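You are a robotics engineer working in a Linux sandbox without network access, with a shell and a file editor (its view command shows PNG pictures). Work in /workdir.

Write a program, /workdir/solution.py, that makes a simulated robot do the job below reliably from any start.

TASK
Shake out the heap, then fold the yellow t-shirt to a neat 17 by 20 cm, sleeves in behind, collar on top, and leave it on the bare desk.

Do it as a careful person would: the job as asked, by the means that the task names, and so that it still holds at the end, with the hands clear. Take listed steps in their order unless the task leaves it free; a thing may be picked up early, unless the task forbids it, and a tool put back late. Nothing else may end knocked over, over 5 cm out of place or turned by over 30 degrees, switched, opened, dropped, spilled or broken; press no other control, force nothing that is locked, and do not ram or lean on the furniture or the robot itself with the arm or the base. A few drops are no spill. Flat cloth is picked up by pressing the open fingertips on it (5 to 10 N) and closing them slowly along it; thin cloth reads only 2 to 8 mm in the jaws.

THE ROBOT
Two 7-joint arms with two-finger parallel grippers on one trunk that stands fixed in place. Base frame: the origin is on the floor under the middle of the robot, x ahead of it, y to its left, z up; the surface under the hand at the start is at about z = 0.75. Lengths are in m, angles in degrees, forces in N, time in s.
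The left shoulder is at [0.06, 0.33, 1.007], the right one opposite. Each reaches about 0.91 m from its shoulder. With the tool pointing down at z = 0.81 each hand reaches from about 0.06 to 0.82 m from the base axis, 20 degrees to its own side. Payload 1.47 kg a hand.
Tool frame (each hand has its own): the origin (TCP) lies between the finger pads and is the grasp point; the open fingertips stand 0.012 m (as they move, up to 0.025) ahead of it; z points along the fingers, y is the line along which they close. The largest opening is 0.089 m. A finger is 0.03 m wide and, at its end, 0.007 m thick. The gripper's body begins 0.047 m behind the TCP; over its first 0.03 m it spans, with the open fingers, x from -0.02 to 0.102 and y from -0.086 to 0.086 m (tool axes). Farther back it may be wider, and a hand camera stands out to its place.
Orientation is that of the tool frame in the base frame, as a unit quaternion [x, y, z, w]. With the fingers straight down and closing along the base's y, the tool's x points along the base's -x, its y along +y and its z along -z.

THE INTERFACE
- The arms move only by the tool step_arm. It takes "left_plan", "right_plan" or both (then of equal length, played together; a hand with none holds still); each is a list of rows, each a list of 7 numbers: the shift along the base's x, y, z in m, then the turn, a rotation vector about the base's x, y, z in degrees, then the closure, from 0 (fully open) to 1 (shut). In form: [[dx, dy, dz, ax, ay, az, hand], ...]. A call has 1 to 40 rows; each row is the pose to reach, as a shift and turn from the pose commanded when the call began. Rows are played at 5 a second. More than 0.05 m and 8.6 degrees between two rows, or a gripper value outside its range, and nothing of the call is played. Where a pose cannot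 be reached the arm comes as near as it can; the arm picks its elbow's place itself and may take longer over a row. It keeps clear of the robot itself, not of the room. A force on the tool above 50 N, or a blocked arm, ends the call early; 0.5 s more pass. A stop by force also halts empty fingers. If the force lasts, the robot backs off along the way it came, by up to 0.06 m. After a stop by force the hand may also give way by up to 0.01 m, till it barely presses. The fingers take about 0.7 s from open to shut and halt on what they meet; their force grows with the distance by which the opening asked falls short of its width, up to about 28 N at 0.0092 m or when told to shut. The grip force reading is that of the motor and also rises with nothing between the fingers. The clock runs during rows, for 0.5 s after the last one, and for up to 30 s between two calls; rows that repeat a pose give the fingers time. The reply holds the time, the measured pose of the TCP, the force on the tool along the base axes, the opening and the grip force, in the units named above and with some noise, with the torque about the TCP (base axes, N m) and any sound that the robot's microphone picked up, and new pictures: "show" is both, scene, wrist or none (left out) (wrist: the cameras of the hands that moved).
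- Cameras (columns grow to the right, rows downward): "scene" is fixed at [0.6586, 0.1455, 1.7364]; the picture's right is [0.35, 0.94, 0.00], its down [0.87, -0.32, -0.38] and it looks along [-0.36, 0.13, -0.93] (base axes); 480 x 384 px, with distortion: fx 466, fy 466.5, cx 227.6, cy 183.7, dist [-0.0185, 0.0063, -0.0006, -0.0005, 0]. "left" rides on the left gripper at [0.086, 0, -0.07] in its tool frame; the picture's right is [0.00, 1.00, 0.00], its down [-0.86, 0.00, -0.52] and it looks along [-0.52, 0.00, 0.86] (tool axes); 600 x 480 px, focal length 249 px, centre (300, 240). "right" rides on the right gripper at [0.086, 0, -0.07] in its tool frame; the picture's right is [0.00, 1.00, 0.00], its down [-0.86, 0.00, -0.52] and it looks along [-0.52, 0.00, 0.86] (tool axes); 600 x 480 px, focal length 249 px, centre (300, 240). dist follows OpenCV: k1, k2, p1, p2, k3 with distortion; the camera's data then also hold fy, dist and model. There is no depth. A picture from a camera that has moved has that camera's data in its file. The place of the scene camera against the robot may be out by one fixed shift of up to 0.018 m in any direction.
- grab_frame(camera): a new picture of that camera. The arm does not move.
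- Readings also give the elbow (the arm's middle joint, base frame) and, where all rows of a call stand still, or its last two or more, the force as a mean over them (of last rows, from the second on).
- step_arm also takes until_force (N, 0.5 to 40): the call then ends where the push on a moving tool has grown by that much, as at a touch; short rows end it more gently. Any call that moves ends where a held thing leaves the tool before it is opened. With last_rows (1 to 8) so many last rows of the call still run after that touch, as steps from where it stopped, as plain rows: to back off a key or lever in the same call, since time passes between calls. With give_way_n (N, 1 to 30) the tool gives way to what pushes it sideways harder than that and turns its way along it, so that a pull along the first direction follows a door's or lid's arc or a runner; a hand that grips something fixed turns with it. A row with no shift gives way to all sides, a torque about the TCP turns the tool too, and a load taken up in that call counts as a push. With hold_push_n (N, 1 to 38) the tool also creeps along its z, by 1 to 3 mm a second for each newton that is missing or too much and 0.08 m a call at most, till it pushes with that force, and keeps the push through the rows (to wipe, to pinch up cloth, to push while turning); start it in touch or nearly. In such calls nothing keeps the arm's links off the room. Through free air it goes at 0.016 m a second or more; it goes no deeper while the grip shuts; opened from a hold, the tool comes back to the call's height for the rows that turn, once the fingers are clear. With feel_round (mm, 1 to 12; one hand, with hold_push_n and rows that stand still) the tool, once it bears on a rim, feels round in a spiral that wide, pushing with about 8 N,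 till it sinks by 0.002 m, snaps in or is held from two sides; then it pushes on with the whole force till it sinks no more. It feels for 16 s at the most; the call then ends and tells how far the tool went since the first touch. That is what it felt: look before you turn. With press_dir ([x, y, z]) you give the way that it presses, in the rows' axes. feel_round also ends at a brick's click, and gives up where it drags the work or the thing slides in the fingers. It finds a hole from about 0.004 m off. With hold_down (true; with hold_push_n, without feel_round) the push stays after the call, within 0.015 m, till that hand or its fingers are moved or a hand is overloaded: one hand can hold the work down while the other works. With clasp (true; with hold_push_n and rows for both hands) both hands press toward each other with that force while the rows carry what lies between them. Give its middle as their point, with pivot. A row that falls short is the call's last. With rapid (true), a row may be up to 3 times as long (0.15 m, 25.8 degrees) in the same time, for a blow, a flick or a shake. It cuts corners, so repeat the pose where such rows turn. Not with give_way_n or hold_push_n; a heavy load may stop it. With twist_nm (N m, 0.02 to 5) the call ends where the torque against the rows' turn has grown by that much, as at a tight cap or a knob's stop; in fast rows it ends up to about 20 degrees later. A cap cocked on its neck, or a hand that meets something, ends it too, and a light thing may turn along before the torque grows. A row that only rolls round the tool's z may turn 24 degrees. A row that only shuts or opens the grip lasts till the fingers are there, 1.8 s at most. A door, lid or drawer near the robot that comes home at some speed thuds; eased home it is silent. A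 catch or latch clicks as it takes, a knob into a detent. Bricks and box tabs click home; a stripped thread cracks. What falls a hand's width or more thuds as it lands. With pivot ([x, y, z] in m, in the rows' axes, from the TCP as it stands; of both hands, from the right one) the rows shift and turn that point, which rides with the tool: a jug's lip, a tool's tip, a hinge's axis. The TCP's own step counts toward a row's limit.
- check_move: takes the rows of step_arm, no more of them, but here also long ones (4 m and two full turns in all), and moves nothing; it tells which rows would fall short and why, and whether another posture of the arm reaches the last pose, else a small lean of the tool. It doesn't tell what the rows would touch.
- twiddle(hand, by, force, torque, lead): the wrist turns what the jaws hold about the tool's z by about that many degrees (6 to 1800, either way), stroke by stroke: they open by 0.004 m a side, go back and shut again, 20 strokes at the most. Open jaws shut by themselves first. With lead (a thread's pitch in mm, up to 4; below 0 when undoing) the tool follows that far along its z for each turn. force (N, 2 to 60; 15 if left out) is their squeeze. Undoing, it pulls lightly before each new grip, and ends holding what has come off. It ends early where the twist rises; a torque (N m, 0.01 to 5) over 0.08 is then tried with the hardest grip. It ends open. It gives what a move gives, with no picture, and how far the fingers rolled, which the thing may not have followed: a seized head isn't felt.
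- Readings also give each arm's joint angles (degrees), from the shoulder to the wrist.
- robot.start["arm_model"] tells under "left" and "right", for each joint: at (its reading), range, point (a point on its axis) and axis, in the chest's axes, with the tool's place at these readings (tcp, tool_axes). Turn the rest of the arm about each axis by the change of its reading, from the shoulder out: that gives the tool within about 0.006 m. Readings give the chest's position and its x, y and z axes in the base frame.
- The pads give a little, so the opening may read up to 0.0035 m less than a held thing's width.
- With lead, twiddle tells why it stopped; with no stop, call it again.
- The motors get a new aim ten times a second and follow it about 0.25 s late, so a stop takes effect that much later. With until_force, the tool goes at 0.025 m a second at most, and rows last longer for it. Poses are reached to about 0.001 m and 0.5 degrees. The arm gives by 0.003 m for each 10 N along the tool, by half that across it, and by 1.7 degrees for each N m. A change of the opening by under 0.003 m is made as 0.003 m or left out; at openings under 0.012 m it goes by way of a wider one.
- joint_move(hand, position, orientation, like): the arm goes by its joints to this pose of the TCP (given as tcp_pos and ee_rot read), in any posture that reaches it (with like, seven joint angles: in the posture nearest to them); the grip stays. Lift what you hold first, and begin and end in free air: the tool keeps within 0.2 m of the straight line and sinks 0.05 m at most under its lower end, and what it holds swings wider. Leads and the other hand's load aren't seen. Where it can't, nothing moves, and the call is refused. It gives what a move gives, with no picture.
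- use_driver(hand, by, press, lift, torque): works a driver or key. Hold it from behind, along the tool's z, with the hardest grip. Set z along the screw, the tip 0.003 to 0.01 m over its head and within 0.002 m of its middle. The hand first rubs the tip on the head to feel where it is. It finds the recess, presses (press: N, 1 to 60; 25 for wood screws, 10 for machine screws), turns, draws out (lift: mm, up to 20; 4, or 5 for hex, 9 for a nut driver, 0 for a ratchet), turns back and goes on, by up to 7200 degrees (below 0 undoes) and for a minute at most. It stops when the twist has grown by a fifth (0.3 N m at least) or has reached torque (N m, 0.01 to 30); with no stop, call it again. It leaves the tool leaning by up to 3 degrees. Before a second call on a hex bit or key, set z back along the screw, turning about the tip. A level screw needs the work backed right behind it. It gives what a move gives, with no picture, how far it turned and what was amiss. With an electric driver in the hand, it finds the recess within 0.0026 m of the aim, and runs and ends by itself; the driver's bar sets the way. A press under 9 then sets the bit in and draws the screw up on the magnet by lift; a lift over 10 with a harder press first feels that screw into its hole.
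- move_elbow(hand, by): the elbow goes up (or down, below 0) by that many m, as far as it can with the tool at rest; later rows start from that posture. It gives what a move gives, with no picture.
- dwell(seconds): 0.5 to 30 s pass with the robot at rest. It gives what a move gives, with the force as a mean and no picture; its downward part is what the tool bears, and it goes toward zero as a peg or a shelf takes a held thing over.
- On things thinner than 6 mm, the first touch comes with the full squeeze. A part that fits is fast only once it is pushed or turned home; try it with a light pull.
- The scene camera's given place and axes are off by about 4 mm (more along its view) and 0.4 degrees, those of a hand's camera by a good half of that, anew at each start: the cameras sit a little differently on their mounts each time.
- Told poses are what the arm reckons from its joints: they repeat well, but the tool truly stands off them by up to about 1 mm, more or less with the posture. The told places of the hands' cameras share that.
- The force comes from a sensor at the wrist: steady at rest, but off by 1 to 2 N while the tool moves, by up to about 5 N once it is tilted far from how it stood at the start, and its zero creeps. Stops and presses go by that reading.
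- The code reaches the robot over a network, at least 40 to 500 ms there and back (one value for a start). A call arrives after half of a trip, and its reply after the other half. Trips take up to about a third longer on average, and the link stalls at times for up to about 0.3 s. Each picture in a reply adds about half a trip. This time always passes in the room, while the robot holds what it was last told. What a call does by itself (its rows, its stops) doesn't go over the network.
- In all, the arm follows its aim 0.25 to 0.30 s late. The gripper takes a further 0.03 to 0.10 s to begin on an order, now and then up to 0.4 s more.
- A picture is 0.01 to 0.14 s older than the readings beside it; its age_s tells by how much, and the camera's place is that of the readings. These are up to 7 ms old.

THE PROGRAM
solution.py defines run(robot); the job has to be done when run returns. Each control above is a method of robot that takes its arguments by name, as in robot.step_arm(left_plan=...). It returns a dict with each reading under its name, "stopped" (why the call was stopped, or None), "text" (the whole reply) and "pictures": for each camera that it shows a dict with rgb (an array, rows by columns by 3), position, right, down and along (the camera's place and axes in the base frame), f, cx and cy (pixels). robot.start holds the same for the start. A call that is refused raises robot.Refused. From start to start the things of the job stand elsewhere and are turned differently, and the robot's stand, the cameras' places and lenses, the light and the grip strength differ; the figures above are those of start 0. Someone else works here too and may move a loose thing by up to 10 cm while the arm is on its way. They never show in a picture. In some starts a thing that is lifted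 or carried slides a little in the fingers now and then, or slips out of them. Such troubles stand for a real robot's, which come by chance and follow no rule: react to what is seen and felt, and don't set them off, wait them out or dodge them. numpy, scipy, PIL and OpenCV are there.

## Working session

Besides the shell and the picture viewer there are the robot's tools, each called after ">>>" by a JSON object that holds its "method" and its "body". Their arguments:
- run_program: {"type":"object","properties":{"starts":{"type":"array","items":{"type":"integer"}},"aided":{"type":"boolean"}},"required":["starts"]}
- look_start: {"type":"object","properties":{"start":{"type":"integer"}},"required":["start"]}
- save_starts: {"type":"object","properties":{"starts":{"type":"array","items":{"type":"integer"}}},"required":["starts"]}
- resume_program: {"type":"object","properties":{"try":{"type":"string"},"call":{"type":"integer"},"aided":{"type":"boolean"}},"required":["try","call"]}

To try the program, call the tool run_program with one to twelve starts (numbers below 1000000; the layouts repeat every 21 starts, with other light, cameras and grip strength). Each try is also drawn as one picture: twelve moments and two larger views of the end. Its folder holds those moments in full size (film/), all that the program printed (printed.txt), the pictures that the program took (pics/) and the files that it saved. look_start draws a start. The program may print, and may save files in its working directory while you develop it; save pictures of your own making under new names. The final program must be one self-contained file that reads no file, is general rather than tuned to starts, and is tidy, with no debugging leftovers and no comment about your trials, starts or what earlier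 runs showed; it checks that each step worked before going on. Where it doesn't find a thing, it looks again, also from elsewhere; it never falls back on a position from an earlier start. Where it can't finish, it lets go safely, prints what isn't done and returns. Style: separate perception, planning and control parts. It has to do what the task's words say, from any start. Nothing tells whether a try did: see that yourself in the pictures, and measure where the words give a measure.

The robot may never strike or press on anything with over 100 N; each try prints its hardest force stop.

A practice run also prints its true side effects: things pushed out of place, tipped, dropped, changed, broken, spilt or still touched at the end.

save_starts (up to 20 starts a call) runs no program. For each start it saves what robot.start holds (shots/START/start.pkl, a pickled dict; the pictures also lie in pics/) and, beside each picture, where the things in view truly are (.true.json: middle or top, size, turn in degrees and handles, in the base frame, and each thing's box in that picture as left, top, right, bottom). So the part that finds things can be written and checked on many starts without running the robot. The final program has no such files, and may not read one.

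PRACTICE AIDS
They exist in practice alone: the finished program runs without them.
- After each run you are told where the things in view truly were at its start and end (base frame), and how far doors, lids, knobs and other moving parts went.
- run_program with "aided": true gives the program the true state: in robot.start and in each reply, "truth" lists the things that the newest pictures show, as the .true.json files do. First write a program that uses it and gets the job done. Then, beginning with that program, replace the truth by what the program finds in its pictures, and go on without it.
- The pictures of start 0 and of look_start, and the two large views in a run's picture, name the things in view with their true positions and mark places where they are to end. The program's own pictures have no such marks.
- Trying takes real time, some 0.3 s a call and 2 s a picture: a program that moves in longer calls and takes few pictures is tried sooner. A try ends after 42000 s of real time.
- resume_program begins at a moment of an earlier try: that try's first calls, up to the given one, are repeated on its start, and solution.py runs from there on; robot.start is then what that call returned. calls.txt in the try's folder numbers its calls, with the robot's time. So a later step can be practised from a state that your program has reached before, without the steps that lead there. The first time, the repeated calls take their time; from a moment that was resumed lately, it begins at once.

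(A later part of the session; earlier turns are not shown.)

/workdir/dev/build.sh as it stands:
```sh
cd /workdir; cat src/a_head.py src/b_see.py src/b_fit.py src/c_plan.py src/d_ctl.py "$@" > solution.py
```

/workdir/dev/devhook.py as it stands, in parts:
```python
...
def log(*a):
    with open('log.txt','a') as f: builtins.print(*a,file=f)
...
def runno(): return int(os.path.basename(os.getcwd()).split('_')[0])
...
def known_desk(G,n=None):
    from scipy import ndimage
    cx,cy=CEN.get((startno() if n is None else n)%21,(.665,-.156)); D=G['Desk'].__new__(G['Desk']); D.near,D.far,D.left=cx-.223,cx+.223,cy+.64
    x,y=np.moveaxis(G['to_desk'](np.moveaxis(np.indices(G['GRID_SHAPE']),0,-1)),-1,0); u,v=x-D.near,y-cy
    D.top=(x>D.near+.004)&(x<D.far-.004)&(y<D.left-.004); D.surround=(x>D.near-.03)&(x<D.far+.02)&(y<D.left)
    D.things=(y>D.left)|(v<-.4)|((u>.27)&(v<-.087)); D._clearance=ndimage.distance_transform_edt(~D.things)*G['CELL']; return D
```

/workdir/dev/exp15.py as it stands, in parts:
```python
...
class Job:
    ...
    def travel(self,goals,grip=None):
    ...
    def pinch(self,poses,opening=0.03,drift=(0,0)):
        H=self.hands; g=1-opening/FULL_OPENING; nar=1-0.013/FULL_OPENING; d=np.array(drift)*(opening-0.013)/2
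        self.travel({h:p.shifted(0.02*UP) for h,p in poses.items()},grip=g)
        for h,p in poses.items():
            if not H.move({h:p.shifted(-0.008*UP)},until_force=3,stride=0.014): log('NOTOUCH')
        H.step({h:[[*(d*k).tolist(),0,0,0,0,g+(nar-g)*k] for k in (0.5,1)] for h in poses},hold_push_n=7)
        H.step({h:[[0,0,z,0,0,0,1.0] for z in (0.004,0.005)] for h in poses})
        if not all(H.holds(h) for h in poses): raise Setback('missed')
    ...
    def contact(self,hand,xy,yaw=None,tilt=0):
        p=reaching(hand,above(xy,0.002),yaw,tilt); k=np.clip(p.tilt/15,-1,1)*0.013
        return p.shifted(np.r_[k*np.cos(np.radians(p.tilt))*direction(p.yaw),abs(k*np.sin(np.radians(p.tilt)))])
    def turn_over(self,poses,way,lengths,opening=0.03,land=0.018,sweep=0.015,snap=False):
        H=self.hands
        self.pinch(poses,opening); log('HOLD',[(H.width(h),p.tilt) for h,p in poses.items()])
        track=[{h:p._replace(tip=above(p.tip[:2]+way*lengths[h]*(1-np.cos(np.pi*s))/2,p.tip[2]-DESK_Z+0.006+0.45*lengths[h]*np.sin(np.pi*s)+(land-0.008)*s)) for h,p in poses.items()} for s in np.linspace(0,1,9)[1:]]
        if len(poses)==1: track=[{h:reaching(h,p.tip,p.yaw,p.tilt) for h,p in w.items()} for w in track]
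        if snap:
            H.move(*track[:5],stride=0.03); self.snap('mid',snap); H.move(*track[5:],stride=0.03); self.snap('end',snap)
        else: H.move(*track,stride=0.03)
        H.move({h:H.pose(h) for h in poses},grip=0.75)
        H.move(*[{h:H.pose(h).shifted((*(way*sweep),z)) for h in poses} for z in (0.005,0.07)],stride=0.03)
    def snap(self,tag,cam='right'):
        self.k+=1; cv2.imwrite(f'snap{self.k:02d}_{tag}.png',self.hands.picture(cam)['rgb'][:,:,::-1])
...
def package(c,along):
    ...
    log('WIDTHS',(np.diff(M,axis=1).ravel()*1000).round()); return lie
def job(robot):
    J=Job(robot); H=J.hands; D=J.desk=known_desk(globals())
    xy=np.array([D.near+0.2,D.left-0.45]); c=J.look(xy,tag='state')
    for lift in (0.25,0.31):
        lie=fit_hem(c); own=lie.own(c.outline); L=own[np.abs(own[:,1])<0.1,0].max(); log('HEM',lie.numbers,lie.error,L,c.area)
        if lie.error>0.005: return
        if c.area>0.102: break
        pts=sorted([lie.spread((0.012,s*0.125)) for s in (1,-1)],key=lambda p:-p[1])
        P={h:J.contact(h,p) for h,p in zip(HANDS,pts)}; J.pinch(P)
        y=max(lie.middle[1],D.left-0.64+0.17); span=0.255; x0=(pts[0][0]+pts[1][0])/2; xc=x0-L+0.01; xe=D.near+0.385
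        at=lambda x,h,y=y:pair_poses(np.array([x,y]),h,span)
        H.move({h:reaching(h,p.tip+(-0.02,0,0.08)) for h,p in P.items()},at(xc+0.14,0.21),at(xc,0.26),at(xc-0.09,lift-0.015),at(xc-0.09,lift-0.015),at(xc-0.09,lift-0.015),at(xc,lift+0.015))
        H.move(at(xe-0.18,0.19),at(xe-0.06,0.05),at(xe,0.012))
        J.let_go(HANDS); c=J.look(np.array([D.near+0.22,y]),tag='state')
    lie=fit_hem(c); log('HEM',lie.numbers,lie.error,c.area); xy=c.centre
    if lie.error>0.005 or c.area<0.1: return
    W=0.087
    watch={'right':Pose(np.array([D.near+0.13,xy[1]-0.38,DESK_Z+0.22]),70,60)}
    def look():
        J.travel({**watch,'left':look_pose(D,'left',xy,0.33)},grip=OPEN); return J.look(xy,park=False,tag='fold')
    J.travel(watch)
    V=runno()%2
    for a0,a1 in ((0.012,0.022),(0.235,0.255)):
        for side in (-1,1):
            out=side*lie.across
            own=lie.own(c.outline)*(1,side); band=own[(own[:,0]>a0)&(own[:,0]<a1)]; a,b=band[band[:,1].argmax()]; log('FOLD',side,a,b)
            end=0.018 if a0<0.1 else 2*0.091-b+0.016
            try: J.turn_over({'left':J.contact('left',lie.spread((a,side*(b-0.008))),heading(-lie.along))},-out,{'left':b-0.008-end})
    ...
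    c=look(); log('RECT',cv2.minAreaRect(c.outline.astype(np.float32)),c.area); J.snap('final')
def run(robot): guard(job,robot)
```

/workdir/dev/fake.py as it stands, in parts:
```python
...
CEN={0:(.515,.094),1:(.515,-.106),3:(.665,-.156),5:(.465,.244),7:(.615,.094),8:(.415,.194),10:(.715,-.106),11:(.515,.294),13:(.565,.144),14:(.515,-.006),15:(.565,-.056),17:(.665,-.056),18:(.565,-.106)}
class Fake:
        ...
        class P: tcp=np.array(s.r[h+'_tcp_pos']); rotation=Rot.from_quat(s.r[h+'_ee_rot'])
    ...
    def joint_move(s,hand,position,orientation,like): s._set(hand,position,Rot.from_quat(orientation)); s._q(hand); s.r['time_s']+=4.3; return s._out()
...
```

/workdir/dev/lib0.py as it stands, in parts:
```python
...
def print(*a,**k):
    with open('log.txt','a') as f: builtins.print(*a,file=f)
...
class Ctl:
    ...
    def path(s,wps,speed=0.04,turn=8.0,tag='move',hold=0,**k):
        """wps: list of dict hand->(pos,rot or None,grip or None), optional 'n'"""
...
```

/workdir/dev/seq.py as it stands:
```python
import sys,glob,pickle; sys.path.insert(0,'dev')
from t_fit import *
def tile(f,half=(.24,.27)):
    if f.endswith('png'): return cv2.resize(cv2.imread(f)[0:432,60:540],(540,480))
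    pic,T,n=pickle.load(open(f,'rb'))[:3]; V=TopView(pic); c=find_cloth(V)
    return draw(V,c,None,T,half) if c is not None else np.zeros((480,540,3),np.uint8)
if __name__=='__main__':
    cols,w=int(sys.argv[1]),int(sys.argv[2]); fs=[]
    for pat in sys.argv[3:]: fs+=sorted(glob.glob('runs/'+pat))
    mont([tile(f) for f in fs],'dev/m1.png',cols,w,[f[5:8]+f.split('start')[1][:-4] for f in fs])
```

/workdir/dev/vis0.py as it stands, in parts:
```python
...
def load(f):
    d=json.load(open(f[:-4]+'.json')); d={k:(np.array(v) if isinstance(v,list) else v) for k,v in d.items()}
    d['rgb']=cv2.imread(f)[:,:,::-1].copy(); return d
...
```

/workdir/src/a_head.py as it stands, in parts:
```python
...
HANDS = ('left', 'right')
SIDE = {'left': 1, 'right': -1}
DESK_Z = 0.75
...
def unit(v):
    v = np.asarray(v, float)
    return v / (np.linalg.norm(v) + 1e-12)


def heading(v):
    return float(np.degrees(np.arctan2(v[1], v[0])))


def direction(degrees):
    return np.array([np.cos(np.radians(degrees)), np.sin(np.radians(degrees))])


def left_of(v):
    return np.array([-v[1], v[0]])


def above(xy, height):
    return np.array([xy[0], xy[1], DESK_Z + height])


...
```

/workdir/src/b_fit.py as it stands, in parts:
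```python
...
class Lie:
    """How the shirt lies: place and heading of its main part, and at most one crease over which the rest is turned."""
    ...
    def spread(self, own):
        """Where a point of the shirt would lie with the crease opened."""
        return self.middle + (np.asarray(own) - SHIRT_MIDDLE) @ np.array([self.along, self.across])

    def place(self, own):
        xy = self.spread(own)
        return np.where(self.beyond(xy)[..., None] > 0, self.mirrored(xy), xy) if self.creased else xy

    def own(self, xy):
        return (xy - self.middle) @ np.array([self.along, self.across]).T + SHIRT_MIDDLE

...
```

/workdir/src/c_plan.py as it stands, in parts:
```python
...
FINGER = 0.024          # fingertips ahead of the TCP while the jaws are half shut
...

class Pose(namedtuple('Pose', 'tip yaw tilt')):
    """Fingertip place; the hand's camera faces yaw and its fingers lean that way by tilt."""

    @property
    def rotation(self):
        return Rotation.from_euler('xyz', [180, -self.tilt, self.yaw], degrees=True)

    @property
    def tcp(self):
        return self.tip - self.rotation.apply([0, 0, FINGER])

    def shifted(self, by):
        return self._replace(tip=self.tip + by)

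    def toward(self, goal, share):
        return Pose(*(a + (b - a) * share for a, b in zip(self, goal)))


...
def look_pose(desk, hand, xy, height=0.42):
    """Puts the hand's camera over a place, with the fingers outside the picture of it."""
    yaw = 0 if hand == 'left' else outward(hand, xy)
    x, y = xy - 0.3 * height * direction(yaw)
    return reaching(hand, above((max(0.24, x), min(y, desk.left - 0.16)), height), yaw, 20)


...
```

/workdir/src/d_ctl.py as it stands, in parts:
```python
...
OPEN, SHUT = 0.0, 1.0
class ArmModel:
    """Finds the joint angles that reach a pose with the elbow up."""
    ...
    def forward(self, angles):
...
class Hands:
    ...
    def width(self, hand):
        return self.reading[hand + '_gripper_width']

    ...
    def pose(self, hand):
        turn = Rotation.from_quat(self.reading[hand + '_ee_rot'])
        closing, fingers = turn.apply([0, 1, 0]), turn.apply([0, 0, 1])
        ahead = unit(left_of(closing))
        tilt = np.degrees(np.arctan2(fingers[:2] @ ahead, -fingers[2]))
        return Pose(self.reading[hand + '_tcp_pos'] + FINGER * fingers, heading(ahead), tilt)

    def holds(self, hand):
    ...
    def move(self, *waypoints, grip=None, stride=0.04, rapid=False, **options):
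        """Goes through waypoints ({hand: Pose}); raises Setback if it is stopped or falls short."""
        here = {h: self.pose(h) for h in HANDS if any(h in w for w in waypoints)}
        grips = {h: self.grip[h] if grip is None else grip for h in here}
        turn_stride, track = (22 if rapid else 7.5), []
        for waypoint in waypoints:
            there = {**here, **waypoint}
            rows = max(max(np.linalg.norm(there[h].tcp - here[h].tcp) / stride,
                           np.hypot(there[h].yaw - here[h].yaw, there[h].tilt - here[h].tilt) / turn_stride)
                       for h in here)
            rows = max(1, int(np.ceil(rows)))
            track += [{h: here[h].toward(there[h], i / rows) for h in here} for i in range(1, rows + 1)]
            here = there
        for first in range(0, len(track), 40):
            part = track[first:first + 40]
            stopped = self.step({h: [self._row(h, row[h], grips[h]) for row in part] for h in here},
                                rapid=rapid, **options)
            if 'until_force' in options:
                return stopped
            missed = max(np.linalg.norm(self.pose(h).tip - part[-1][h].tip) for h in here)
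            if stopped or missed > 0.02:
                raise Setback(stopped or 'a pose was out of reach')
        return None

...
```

>>> {"method": "resume_program", "body": {"try": "010_start480", "call": 84, "aided": true}}

```text
start 480: the program ran to its end; ended at 272 s after 53 calls; force stops 0; side effects: none; picture: runs/015_start480/film.png
truly, at the start (base frame, m): bare desk top [0.565, -0.106, 0.75], turned -90.0 degrees; yellow t-shirt middle [0.55, 0.36, 0.784], its own corners (two of the hem, then the upper outer ends) [[0.459, 0.314, 0.753], [0.551, 0.324, 0.751], [0.629, 0.299, 0.754], [0.502, 0.449, 0.751]], the middle of its top edge [0.638, 0.414, 0.761], 23% lying open
truly, at the end (base frame, m): bare desk top [0.565, -0.106, 0.75], turned -90.0 degrees; yellow t-shirt middle [0.518, 0.096, 0.759], its own corners (two of the hem, then the upper outer ends) [[0.613, 0.229, 0.775], [0.642, 0.22, 0.769], [0.468, 0.066, 0.772], [0.5, 0.027, 0.763]], the middle of its top edge [0.415, -0.042, 0.752], 50% lying open; blue towel middle [0.487, -0.612, 0.771], its own corners [[0.493, -0.567, 0.753], [0.561, -0.679, 0.753], [0.492, -0.73, 0.758], [0.384, -0.527, 0.754]], 29% lying open; white box middle [0.762, -0.35, 0.825], turned -93.0 degrees
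EXC <run_path>.Setback: stopped in row 8 (left hand): the arm was blocked (forearm on something outside); the commanded pose is now the measured one
```

```bash
cd /workdir; grep -v '^#' runs/015_start480/log.txt | grep -v TEXT | cut -c1-190 | head -16; grep -A1 '^#' runs/015_start480/log.txt | grep -v '^--' | tail -16 | cut -c1-330; python3 dev/seq.py 4 440 '015_*/look*'
```

```text
HEM [0.51986841 0.07556278 3.09120337] 0.001189237001972627 0.2765211079209331 0.08292
HEM [0.55451546 0.07600122 3.12277209] 0.0025894887701682864 0.36354356094084495 0.11266799999999999
HEM [0.55451546 0.07600122 3.12277209] 0.0025894887701682864 0.11266799999999999
FOLD -1 0.013031394908387173 0.13535320305476198
HOLD [(0.0036, np.float64(0.0))]
FOLD 1 0.021834747103397584 0.14086138922835875
HOLD [(0.0032, np.float64(22.5))]
FOLD -1 0.24264712741479116 0.2190467833673972
HOLD [(0.002, np.float64(0.0))]
FOLD 1 0.24062897882249604 0.2069906880787884
HOLD [(0.0032, np.float64(0.0))]
WIDTHS [130. 136. 140. 150. 160. 168. 174. 172. 178. 180. 180. 184. 182. 176.
 170.]
Traceback (most recent call last):
  File "/workdir/dev/devhook.py", line 28, in guard
    try: f(Spy(robot))
#42 [738] t=248.9 job/turn_over/pinch l:[0.5003, -0.1213, 0.7772] F[-0.1, -0.2, 1.5] w0.0032 g7.2 q[64, 47, -24, 85, 22, 52, 32]
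HOLD [(0.0032, np.float64(0.0))]
#43 [785] t=252.9 job/turn_over/move l:[0.5041, 0.0856, 0.7917] F[-0.1, -0.2, 0.4] w0.0032 g7.2 q[58, 25, -30, 119, 20, 40, 14]
#44 [804] t=254.3 job/turn_over/move l:[0.504, 0.086, 0.7915] F[-0.1, 0.1, 0.2] w0.022 g0.1 q[58, 25, -30, 119, 20, 40, 14]
#45 [818] t=255.8 job/turn_over/move l:[0.5039, 0.1014, 0.8617] F[0.0, 0.1, 0.4] w0.022 g0.0 q[60, 16, -34, 119, 11, 49, 18]
#46 [820] t=257.9 look/travel/move l:[0.4516, 0.0738, 1.1032] F[0.5, 0.2, 0.1] w0.0888 g0.0 q[70, -17, -27, 115, -23, 66, 50] r:[0.4649, -0.3257, 0.9821] F[-0.3, 0.2, -0.5] w0.0888 g0.0 q[56, -46, -74, 143, 21, 48, -99]
#47 [821] t=258.8 look/travel/move l:[0.4518, 0.0735, 1.1027] F[0.2, 0.5, 0.5] w0.0888 g0.1 q[70, -17, -26, 115, -23, 67, 50]
#48 grab_frame left {'top_z': 0.805, 'own_corners': [[0.734, 0.074, 0.776], [0.739, 0.047, 0.77], [0.502, 0.094, 0.771], [0.488, 0.047, 0.767]], 'lies_open': 0.49, 'neck': [0.39, 0.075, 0.752]}
WIDTHS [130. 136. 140. 150. 160. 168. 174. 172. 178. 180. 180. 184. 182. 176.
#49 [827] t=261.9 slide/travel/move l:[0.5619, 0.0774, 0.7936] F[-0.1, 0.2, 0.5] w0.0799 g0.1 q[54, 35, -31, 105, 23, 47, -33]
#50 [850] t=263.9 job/slide/move l:[0.5617, 0.0776, 0.7718] F[0.2, 0.3, 1.6] w0.0799 g0.8 q[53, 37, -29, 105, 24, 45, -34]
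   TEXT ["stopped in row 3 (left hand): the force on the tool changed by as much as was asked; the commanded pose now lies on the row's line, as far along as the tool got"]
#51 [898] t=267.0 job/slide/move l:[0.492, 0.0996, 0.7703] F[-0.2, -0.2, 3.3] w0.0799 g0.8 q[73, 31, -46, 122, 36, 40, 48]
#52 [911] t=268.2 job/slide/move l:[0.4915, 0.1002, 0.8495] F[-0.1, 0.1, 0.2] w0.0799 g0.0 q[80, 22, -55, 121, 23, 50, 56]
#53 [914] t=271.6 look/travel/move l:[0.388, 0.0991, 1.0979] F[0.2, 0.5, 0.3] w0.0888 g0.1 q[88, -34, -33, 125, -36, 76, 65] r:[0.4649, -0.3258, 0.9821] F[-0.5, 0.0, 0.0] w0.0888 g0.1 q[56, -46, -74, 143, 21, 48, -99]
   TEXT ['the left forearm leant on something, up to 18 N', 'stops so far: 1', 'stopped in row 8 (left hand): the arm was blocked (forearm on something outside); the commanded pose is now the measured one']
```

View /workdir/dev/m1.png

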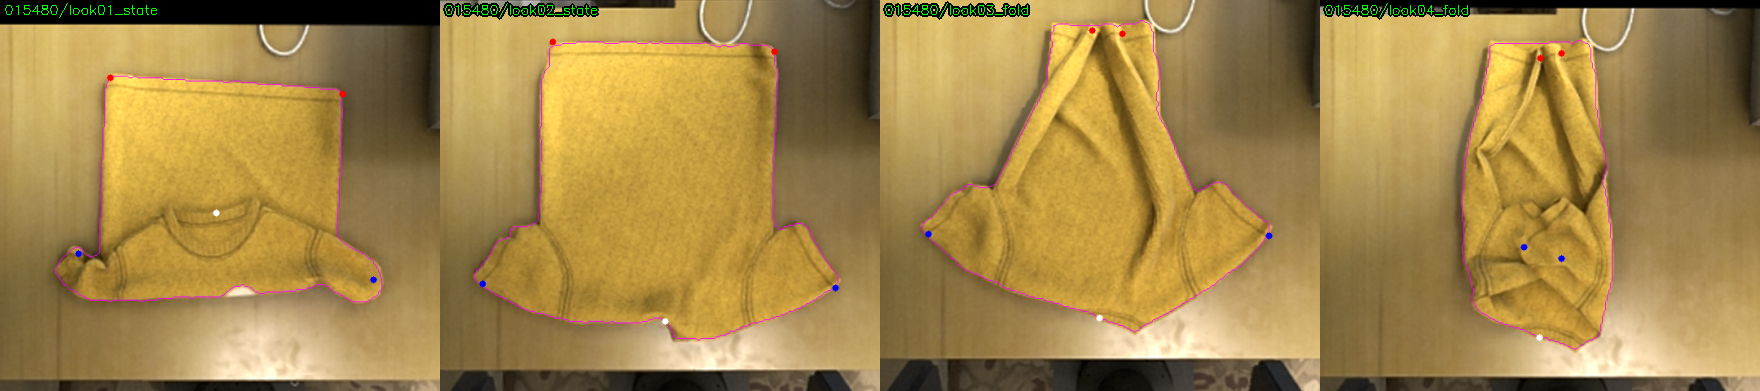

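View /workdir/runs/015_start480/film.png

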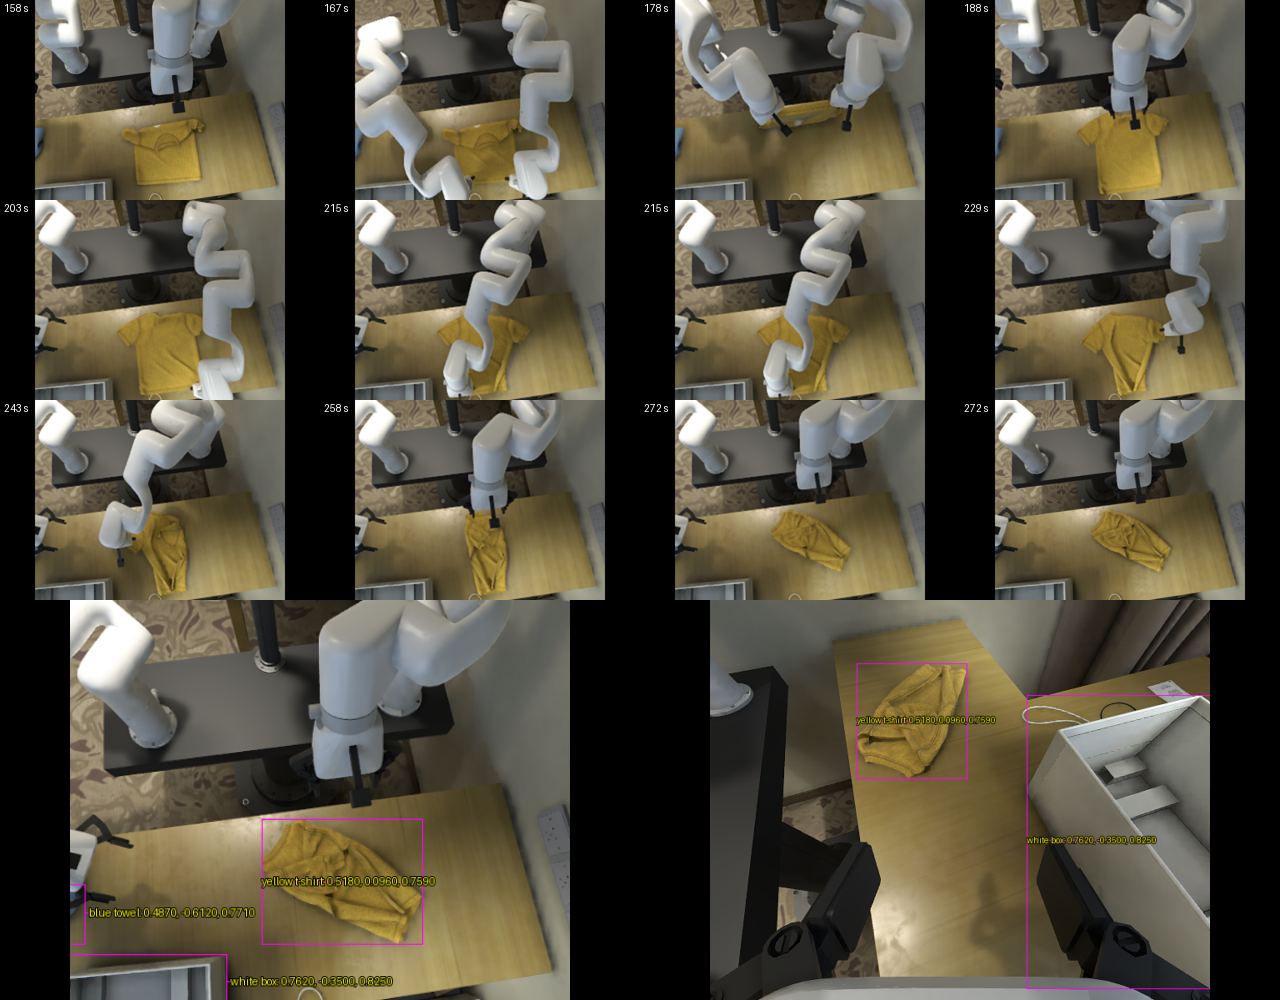

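```bash
cd /workdir; cat > dev/t_elbow.py <<'E'
import sys,re,glob,pickle; sys.path.insert(0,'dev')
from fake import *
from devhook import CEN as C2
st=pickle.load(open('shots/0/start.pkl','rb')); M=S.ArmModel(st,'left')
print(np.round(M.forward(np.zeros(7))[2],3)); print(np.round(np.degrees(M.limits)).T)
R=[]
for d in sorted(glob.glob('runs/0[01]*')):
    n=int(d.split('start')[1])%21; wall=C2.get(n,(0,-.156))[1]+.64
    try: L=open(d+'/log.txt').read().split('\n')
    except: continue
    for i,l in enumerate(L):
        m=re.search(r' l:(\[.*?\]).*?q(\[.*?\])',l)
        if not m: continue
        q=eval(m[2]); P=M.forward(np.radians(q))[2]; hit=i+1<len(L) and 'forearm' in L[i+1]
        R.append((round(wall-P[3][1],3),hit,d[5:],P[3].round(2).tolist(),q))
R.sort()
for r in R[:14]: print(r)
print([r for r in R[14:] if r[1]])
E
python3 dev/t_elbow.py; grep -n grab runs/014_start480/calls.txt | tail -9
```

```text
[[ 0.06   0.33   1.007]
 [ 0.06   0.33   1.007]
 [ 0.06   0.33   1.3  ]
 [ 0.113  0.33   1.3  ]
 [ 0.035  0.33   1.643]
 [ 0.035  0.33   1.643]
 [-0.041  0.33   1.74 ]]
[[-175. -116. -175.   -3. -175.  -95. -175.]
 [ 175.  118.  175.  181.  175.  178.  175.]]
(np.float64(0.076), True, '015_start480', [0.08, 0.46, 1.27], [88, -34, -33, 125, -36, 76, 65])
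(np.float64(0.108), False, '010_start253', [-0.04, 0.43, 1.27], [39, -38, -11, 121, -7, 97, 27])
(np.float64(0.108), True, '010_start253', [-0.04, 0.43, 1.27], [39, -38, -11, 121, -7, 97, 28])
(np.float64(0.114), False, '010_start253', [-0.11, 0.42, 1.23], [24, -50, -14, 128, -13, 90, 12])
(np.float64(0.122), False, '009_start20', [0.02, 0.36, 1.3], [31, -19, -10, 108, -3, 90, -158])
(np.float64(0.123), False, '009_start3', [0.06, 0.36, 1.3], [50, -14, -22, 103, -5, 90, -151])
(np.float64(0.124), False, '010_start253', [-0.1, 0.41, 1.24], [27, -48, 4, 139, -7, 72, 32])
(np.float64(0.124), False, '010_start253', [-0.02, 0.41, 1.28], [39, -33, -10, 105, -6, 107, 26])
(np.float64(0.125), False, '010_start276', [0.02, 0.36, 1.3], [37, -20, 2, 100, -12, 84, 38])
(np.float64(0.126), False, '010_start480', [0.04, 0.41, 1.29], [52, -23, -35, 108, -13, 92, -161])
(np.float64(0.129), False, '009_start20', [0.0, 0.36, 1.3], [26, -22, 2, 102, -9, 82, 27])
(np.float64(0.129), False, '014_start480', [0.03, 0.41, 1.29], [48, -24, -30, 157, -18, 32, 6])
(np.float64(0.131), False, '010_start480', [-0.08, 0.4, 1.26], [22, -42, -16, 132, -11, 88, 12])
(np.float64(0.134), False, '010_start276', [0.22, 0.35, 1.26], [-14, 22, 20, 113, -10, 47, 8])
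[]
122:122 236.1 s grab_frame
129:129 252.8 s grab_frame
134:134 258.9 s grab_frame
141:141 271.9 s grab_frame
146:146 277.7 s grab_frame
153:153 288.1 s grab_frame
188:188 309.9 s grab_frame
195:195 322.8 s grab_frame
196:196 323.1 s grab_frame
```

```bash
cd /workdir
python3 - <<'E'
s=open('src/c_plan.py').read()
s=s.replace("""class Pose(namedtuple('Pose', 'tip yaw tilt')):
    \"\"\"Fingertip place; the hand's camera faces yaw and its fingers lean that way by tilt.\"\"\"""","""class Pose(namedtuple('Pose', 'tip yaw tilt roll', defaults=[0.0])):
    \"\"\"Fingertip place; the hand's camera faces yaw, its fingers lean that way by tilt and to the left by roll.\"\"\"""").replace("[180, -self.tilt, self.yaw]","[180 + self.roll, -self.tilt, self.yaw]")
open('src/c_plan.py','w').write(s)
s=open('src/d_ctl.py').read()
s=s.replace("""        closing, fingers = turn.apply([0, 1, 0]), turn.apply([0, 0, 1])
        ahead = unit(left_of(closing))
        tilt = np.degrees(np.arctan2(fingers[:2] @ ahead, -fingers[2]))
        return Pose(self.reading[hand + '_tcp_pos'] + FINGER * fingers, heading(ahead), tilt)
""","""        roll, pitch, yaw = turn.as_euler('xyz', degrees=True)
        return Pose(self.reading[hand + '_tcp_pos'] + turn.apply([0, 0, FINGER]), yaw, -pitch, roll % 360 - 180)
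""").replace("""                           np.hypot(there[h].yaw - here[h].yaw, there[h].tilt - here[h].tilt) / turn_stride)
                       for h in here)""","""                           np.abs(np.subtract(there[h][1:], here[h][1:])).sum() / turn_stride) for h in here)""").replace("(22 if rapid else 7.5)","(24 if rapid else 8.2)")
open('src/d_ctl.py','w').write(s)
s=open('dev/exp15.py').read()
a=s.index('    def turn_over'); b=s.index('    def snap')
s=s[:a]+'''    def turn_over(self,poses,way,lengths,opening=0.03,land=0.018,sweep=0.015,snap=False,roll=0,apex=0.45):
        H=self.hands
        self.pinch(poses,opening); log('HOLD',[(H.width(h),p.tilt) for h,p in poses.items()])
        track=[{h:p._replace(roll=-roll*s*np.sign(left_of(direction(p.yaw))@way),tip=above(p.tip[:2]+way*lengths[h]*(1-np.cos(np.pi*s))/2,p.tip[2]-DESK_Z+0.006+apex*lengths[h]*np.sin(np.pi*s)+(land-0.008)*s)) for h,p in poses.items()} for s in np.linspace(0,1,9)[1:]]
        if snap:
            H.move(*track[:5],stride=0.03); self.snap('mid',snap); H.move(*track[5:],stride=0.03); self.snap('end',snap)
        else: H.move(*track,stride=0.03)
        H.move({h:H.pose(h) for h in poses},grip=0.75)
        H.move(*[{h:H.pose(h).shifted((*(way*sweep),z)) for h in poses} for z in (0.005,0.07)],stride=0.03)
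'''+s[b:]
a=s.index('def job('); b=s.index('def run(')
s=s[:a]+'''def job(robot):
    J=Job(robot); H=J.hands; D=J.desk=known_desk(globals()); V=runno()%2
    xy=np.array([0.56,0.09]); watch={'right':Pose(np.array([0.58,-0.22,DESK_Z+0.2]),80,55)}
    def look():
        J.travel({**watch,'left':look_pose(D,'left',xy,0.3)},grip=OPEN); return J.look(xy,park=False,height=0.3,tag='fold')
    c=look(); lie=package(c,(-1,0)); own=lie.own(c.outline); yaw=heading(-lie.along)
    top=lambda b:own[np.abs(own[:,1]-b)<0.01,0].max()
    if V==0:
        t=top(0); log('TOP',t)
        J.turn_over({'left':J.contact('left',lie.spread((t-0.01,0)),yaw-90)},-lie.along,{'left':t-0.01-(2*0.198-t+0.016)},0.035,0.03,0.025,'right')
    else:
        goals={}; lengths={}
        for h in HANDS:
            b=-SIDE[h]*0.07; t=top(b); log('TOP',t); goals[h]=J.contact(h,lie.spread((t-0.012,b)),yaw-90*SIDE[h],35); lengths[h]=t-0.012-(2*0.198-t+0.018)
        J.travel({h:p.shifted((0,SIDE[h]*0.04,0.12)) for h,p in goals.items()})
        J.turn_over(goals,-lie.along,lengths,0.04,0.03,0.025,'scene')
        J.travel({h:H.pose(h).shifted((0,SIDE[h]*0.06,0.1)) for h in HANDS})
    xy=lie.spread((0.1,0))
    c=look(); log('RECT',cv2.minAreaRect(c.outline.astype(np.float32)),c.area); J.snap('final')
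'''+s[b:]
open('dev/exp16.py','w').write(s)
E
sh dev/build.sh dev/exp16.py; cat > dev/t_fake.py <<'E'
import sys,os,time; sys.path.insert(0,'/workdir/dev')
from fake import *
for V in (0,1):
    os.makedirs(f'/tmp/f/00{V}_start18',exist_ok=True); os.chdir(f'/tmp/f/00{V}_start18'); open('log.txt','w')
    F=Fake(18); N=np.clip(S.OUTLINE,(-1,-.088),(1,.088)); F.poly=S.Lie([0.555,0.085,3.2]).place(N)
    F.joint_move('left',[.4,.2,1.1],[1,0,0,0],0);F.joint_move('right',[.4,-.3,1.1],[1,0,0,0],0); F.start=F.r
    S.run(F); print(F.r['time_s'],F.faults[:8]); os.system('grep -v "^#" log.txt | tail -8; grep turn_over/move log.txt | cut -c1-300')
E
python3 dev/t_fake.py
```

```text
WIDTHS [175. 177. 175. 175. 175. 176. 176. 175. 177. 175. 174. 177. 175. 177.
 177.]
TOP 0.36500024599878034
HOLD [(0.003, np.float64(0.0))]
RECT ((0.5580969452857971, 0.08573134988546371), (0.3775159418582916, 0.1786908656358719), 3.1363584995269775) 0.064676
#8 [0] t=24.799999999999997 job/turn_over/move l:[np.float64(0.6019831799532864), np.float64(0.08850689498189909), np.float64(0.9237999077519787)] F[0.0, 0.0, 0.0] w0.003 g0.1 q[24, 26, 0, 90, 0, 65, -63]
#10 [0] t=26.799999999999997 job/turn_over/move l:[np.float64(0.696878855241098), np.float64(0.09421013177772111), np.float64(0.804)] F[0.0, 0.0, 0.0] w0.003 g0.1 q[20, 53, 0, 66, 0, 62, -66]
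#12 [0] t=27.799999999999997 job/turn_over/move l:[np.float64(0.696878855241098), np.float64(0.09421013177772111), np.float64(0.804)] F[0.0, 0.0, 0.0] w0.02225 g0.1 q[20, 53, 0, 66, 0, 62, -66]
#13 [0] t=29.4 job/turn_over/move l:[np.float64(0.7218338269554411), np.float64(0.09570992734256935), np.float64(0.8740000000000001)] F[0.0, 0.0, 0.0] w0.02225 g0.1 q[19, 57, 0, 45, 0, 77, -67]
WIDTHS [175. 177. 175. 175. 175. 176. 176. 175. 177. 175. 174. 177. 175. 177.
 177.]
TOP 0.3627972161543527
TOP 0.3601342298250748
HOLD [(0.003, np.float64(30.0)), (0.003, np.float64(35.0))]
RECT ((0.5580969452857971, 0.08573134988546371), (0.3775159418582916, 0.1786908656358719), 3.1363584995269775) 0.064676
#10 [1] t=26.599999999999994 job/turn_over/move l:[np.float64(0.5961337253580162), np.float64(0.15902465704771826), np.float64(0.9235897335197844)] F[0.0, 0.0, 0.0] w0.003 g0.1 q[8, 16, 0, 108, 37, 55, -100] r:[np.float64(0.6037468153768005), np.float64(0.015364101003839035), np.float64(0.9212070158
#12 [1] t=28.599999999999994 job/turn_over/move l:[np.float64(0.6884394739041203), np.float64(0.16457223906320395), np.float64(0.8072846096908265)] F[0.0, 0.0, 0.0] w0.003 g0.1 q[6, 43, 0, 86, 38, 52, -105] r:[np.float64(0.6944116192324588), np.float64(0.0208130621273813), np.float64(0.8071161427354
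#14 [1] t=29.599999999999994 job/turn_over/move l:[np.float64(0.6884394739041203), np.float64(0.16457223906320395), np.float64(0.8072846096908265)] F[0.0, 0.0, 0.0] w0.02225 g0.1 q[6, 43, 0, 86, 38, 52, -105] r:[np.float64(0.6944116192324588), np.float64(0.0208130621273813), np.float64(0.80711614273
#15 [1] t=31.199999999999996 job/turn_over/move l:[np.float64(0.7133944456184633), np.float64(0.1660720346280522), np.float64(0.8772846096908266)] F[0.0, 0.0, 0.0] w0.02225 g0.1 q[5, 42, 0, 76, 34, 62, -98] r:[np.float64(0.7193665909468018), np.float64(0.022312857692229543), np.float64(0.87711614273
34.0 []
37.4 []
```

>>> {"method": "resume_program", "body": {"try": "014_start480", "call": 146, "aided": true}}

```text
start 480: the program ran to its end; ended at 305 s after 17 calls; force stops 0; side effects: none; picture: runs/016_start480/film.png
truly, at the start (base frame, m): bare desk top [0.565, -0.106, 0.75], turned -90.0 degrees; yellow t-shirt middle [0.55, 0.36, 0.784], its own corners (two of the hem, then the upper outer ends) [[0.459, 0.314, 0.753], [0.551, 0.324, 0.751], [0.629, 0.299, 0.754], [0.502, 0.449, 0.751]], the middle of its top edge [0.638, 0.414, 0.761], 23% lying open
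truly, at the end (base frame, m): bare desk top [0.565, -0.106, 0.75], turned -90.0 degrees; yellow t-shirt middle [0.63, 0.086, 0.764], its own corners (two of the hem, then the upper outer ends) [[0.74, 0.194, 0.768], [0.724, 0.068, 0.767], [0.619, 0.115, 0.755], [0.627, 0.049, 0.762]], the middle of its top edge [0.694, 0.096, 0.761], 32% lying open; white box middle [0.762, -0.35, 0.825], turned -93.0 degrees; thick USB cable middle [0.87, -0.134, 0.759]; battery charger plug middle [0.939, -0.151, 0.755], turned 100.0 degrees; blue towel middle [0.487, -0.612, 0.771], its own corners [[0.493, -0.567, 0.753], [0.561, -0.679, 0.753], [0.492, -0.73, 0.758], [0.384, -0.527, 0.754]], 29% lying open
```

>>> {"method": "resume_program", "body": {"try": "014_start480", "call": 146, "aided": true}}

```text
start 480: the program ran to its end; ended at 283 s after 4 calls; force stops 0; side effects: none; picture: runs/017_start480/film.png
truly, at the start (base frame, m): bare desk top [0.565, -0.106, 0.75], turned -90.0 degrees; yellow t-shirt middle [0.55, 0.36, 0.784], its own corners (two of the hem, then the upper outer ends) [[0.459, 0.314, 0.753], [0.551, 0.324, 0.751], [0.629, 0.299, 0.754], [0.502, 0.449, 0.751]], the middle of its top edge [0.638, 0.414, 0.761], 23% lying open
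truly, at the end (base frame, m): bare desk top [0.565, -0.106, 0.75], turned -90.0 degrees; yellow t-shirt middle [0.558, 0.081, 0.758], its own corners (two of the hem, then the upper outer ends) [[0.748, 0.202, 0.773], [0.732, 0.07, 0.767], [0.486, 0.111, 0.776], [0.484, 0.027, 0.769]], the middle of its top edge [0.385, 0.067, 0.752], 55% lying open; white box middle [0.762, -0.35, 0.825], turned -93.0 degrees; thick USB cable middle [0.87, -0.134, 0.759]
EXC <run_path>.Setback: stopped in row 8 (left hand): the arm was blocked (forearm on something outside); the commanded pose is now the measured one
```

```bash
cd /workdir; for r in 016 017; do grep -v '^#' runs/${r}_start480/log.txt | grep -v 'changed by as much' | cut -c1-250 | tail -8; done; python3 dev/seq.py 4 460 '016_*/snap*' '016_*/look0[2-9]*' '017_*/snap*' '017_*/look0[2-9]*'
```

```text
WIDTHS [193. 195. 195. 191. 189. 188. 189. 188. 184. 182. 175. 169. 169. 164.
 162. 159.]
TOP 0.3628459055757436
HOLD [(0.0032, np.float64(0.0))]
RECT ((0.6467037200927734, 0.0960448682308197), (0.22136279940605164, 0.20010191202163696), 9.819303512573242) 0.037852
    ~~~~~~~~^^^^^^^^^^^^^^^^^^^^^^^^^^^^^^^^^^^^^^^^^^^^^^^^^^^^^^^^^^^^^^^
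  File "solution.py", line 655, in travel
    H.move(*ways,goals,grip=grip,stride=0.048)
    ~~~~~~^^^^^^^^^^^^^^^^^^^^^^^^^^^^^^^^^^^^
  File "solution.py", line 621, in move
    raise Setback(stopped or 'a pose was out of reach')
<run_path>.Setback: stopped in row 8 (left hand): the arm was blocked (forearm on something outside); the commanded pose is now the measured one
```

View /workdir/dev/m1.png

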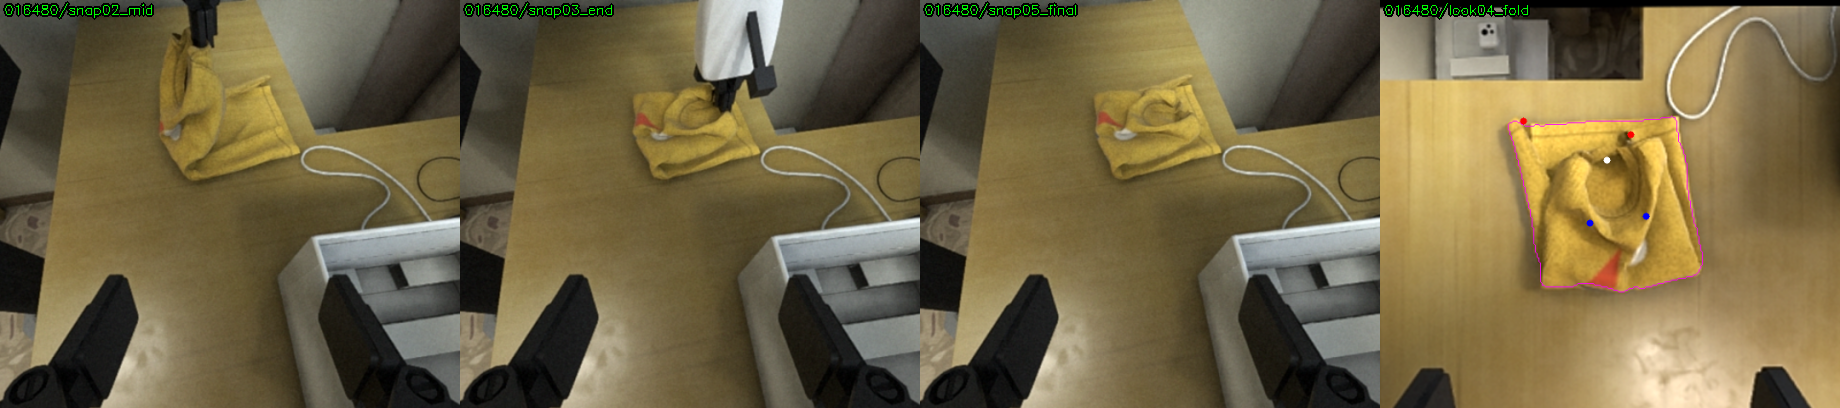

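```bash
cd /workdir; grep -A1 '^#' runs/017_start480/log.txt | cut -c1-330 | head -12; grep '^#' runs/016_start480/log.txt | cut -c1-150; python3 dev/t_elbow.py | grep True
```

```text
#1 [1] t=279.2 look/travel/move l:[0.462, 0.0899, 1.0732] F[0.2, 0.7, 0.5] w0.0883 g0.1 q[46, -15, -10, 121, -16, 59, 43] r:[0.5769, -0.239, 0.964] F[0.0, 0.0, -0.2] w0.0888 g0.0 q[101, -41, -98, 120, 20, 46, -96]
#2 [2] t=280.1 look/travel/move l:[0.4616, 0.0894, 1.0718] F[0.5, 0.5, 0.5] w0.0883 g0.0 q[46, -15, -9, 121, -17, 59, 44]
#3 grab_frame left {'top_z': 0.783, 'own_corners': [[0.748, 0.202, 0.773], [0.732, 0.07, 0.767], [0.486, 0.111, 0.776], [0.484, 0.027, 0.769]], 'lies_open': 0.55, 'neck': [0.385, 0.067, 0.752]}
WIDTHS [193. 195. 195. 191. 190. 188. 189. 189. 185. 181. 176. 170. 170. 164.
--
#4 [5] t=282.7 job/travel/move l:[0.4193, 0.1379, 0.9761] F[-0.2, 0.3, 0.2] w0.0883 g0.1 q[55, -30, -29, 148, -11, 38, -12] r:[0.4788, -0.1311, 0.928] F[-0.8, 1.6, -0.1] w0.0888 g0.1 q[98, -30, -84, 137, 21, 37, -93]
   TEXT ['the left forearm leant on something, up to 20 N', 'stops so far: 1', 'stopped in row 8 (left hand): the arm was blocked (forearm on something outside); the commanded pose is now the measured one']
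#1 [778] t=279.2 look/travel/move l:[0.4615, 0.09, 1.0729] F[0.1, 0.9, 0.5] w0.0883 g0.0 q[46, -16, -10, 121, -16, 59, 43] r:[0.5773, -0.2398, 0.9632]
#2 [779] t=280.1 look/travel/move l:[0.4623, 0.0897, 1.0724] F[0.2, 0.6, 0.6] w0.0883 g0.0 q[46, -15, -9, 120, -17, 59, 44]
#3 grab_frame left {'top_z': 0.783, 'own_corners': [[0.748, 0.202, 0.773], [0.732, 0.07, 0.767], [0.486, 0.111, 0.776], [0.484, 0.027, 0.769]], 'lies_
#4 [783] t=284.4 pinch/travel/move l:[0.3963, 0.0679, 0.7961] F[0.0, 0.3, 0.3] w0.0351 g0.0 q[56, 10, -18, 138, 6, 33, -50]
#5 [792] t=286.3 turn_over/pinch/move l:[0.3975, 0.0678, 0.7765] F[0.3, 0.2, 1.3] w0.0351 g0.5 q[59, 13, -20, 138, 9, 30, -53]
#6 [810] t=288.4 job/turn_over/pinch l:[0.3991, 0.0669, 0.7764] F[1.5, -0.1, 5.7] w0.0125 g0.4 q[59, 13, -20, 138, 9, 30, -53]
#7 [825] t=290.1 job/turn_over/pinch l:[0.3971, 0.0683, 0.7785] F[0.2, -0.1, 0.3] w0.0032 g3.4 q[59, 13, -20, 138, 8, 30, -52]
#8 [852] t=292.8 job/turn_over/move l:[0.6066, 0.0891, 0.9215] F[-0.1, 0.0, -0.1] w0.0024 g28.1 q[44, 29, -25, 88, 13, 66, -68]
#9 grab_frame right {'top_z': 0.907, 'own_corners': [[0.74, 0.195, 0.767], [0.724, 0.069, 0.767], [0.62, 0.114, 0.76], [0.603, 0.048, 0.789]], 'lies_o
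#10 [883] t=295.8 job/turn_over/move l:[0.6983, 0.0992, 0.8049] F[-0.1, 0.2, 0.0] w0.0024 g28.2 q[32, 54, -20, 65, 18, 64, -73]
#11 grab_frame right {'top_z': 0.807, 'own_corners': [[0.74, 0.195, 0.767], [0.724, 0.069, 0.767], [0.619, 0.115, 0.755], [0.627, 0.049, 0.762]], 'lie
#12 [897] t=297.1 job/turn_over/move l:[0.6985, 0.0996, 0.8049] F[-0.1, 0.2, 0.0] w0.0224 g0.0 q[32, 54, -20, 65, 18, 64, -72]
#13 [909] t=298.7 job/turn_over/move l:[0.7228, 0.1026, 0.8737] F[-0.1, 0.0, -0.6] w0.0224 g0.1 q[27, 58, -19, 45, 16, 78, -71]
#14 [913] t=302.9 look/travel/move l:[0.5508, 0.0941, 1.0733] F[0.2, 0.6, 0.4] w0.0888 g0.1 q[61, -1, -32, 107, -12, 57, 34] r:[0.5766, -0.2394, 0.964
#15 [914] t=303.8 look/travel/move l:[0.5497, 0.0931, 1.0719] F[0.3, 0.6, 0.5] w0.0888 g0.1 q[61, -1, -31, 107, -13, 57, 35]
#16 grab_frame left {'top_z': 0.802, 'own_corners': [[0.74, 0.194, 0.768], [0.724, 0.068, 0.767], [0.619, 0.115, 0.755], [0.627, 0.049, 0.762]], 'lies
#17 grab_frame right {'top_z': 0.802, 'own_corners': [[0.74, 0.194, 0.768], [0.724, 0.068, 0.767], [0.619, 0.115, 0.755], [0.627, 0.049, 0.762]], 'lie
(np.float64(0.076), True, '015_start480', [0.08, 0.46, 1.27], [88, -34, -33, 125, -36, 76, 65])
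(np.float64(0.102), True, '017_start480', [0.02, 0.43, 1.28], [55, -30, -29, 148, -11, 38, -12])
(np.float64(0.108), True, '010_start253', [-0.04, 0.43, 1.27], [39, -38, -11, 121, -7, 97, 28])
```

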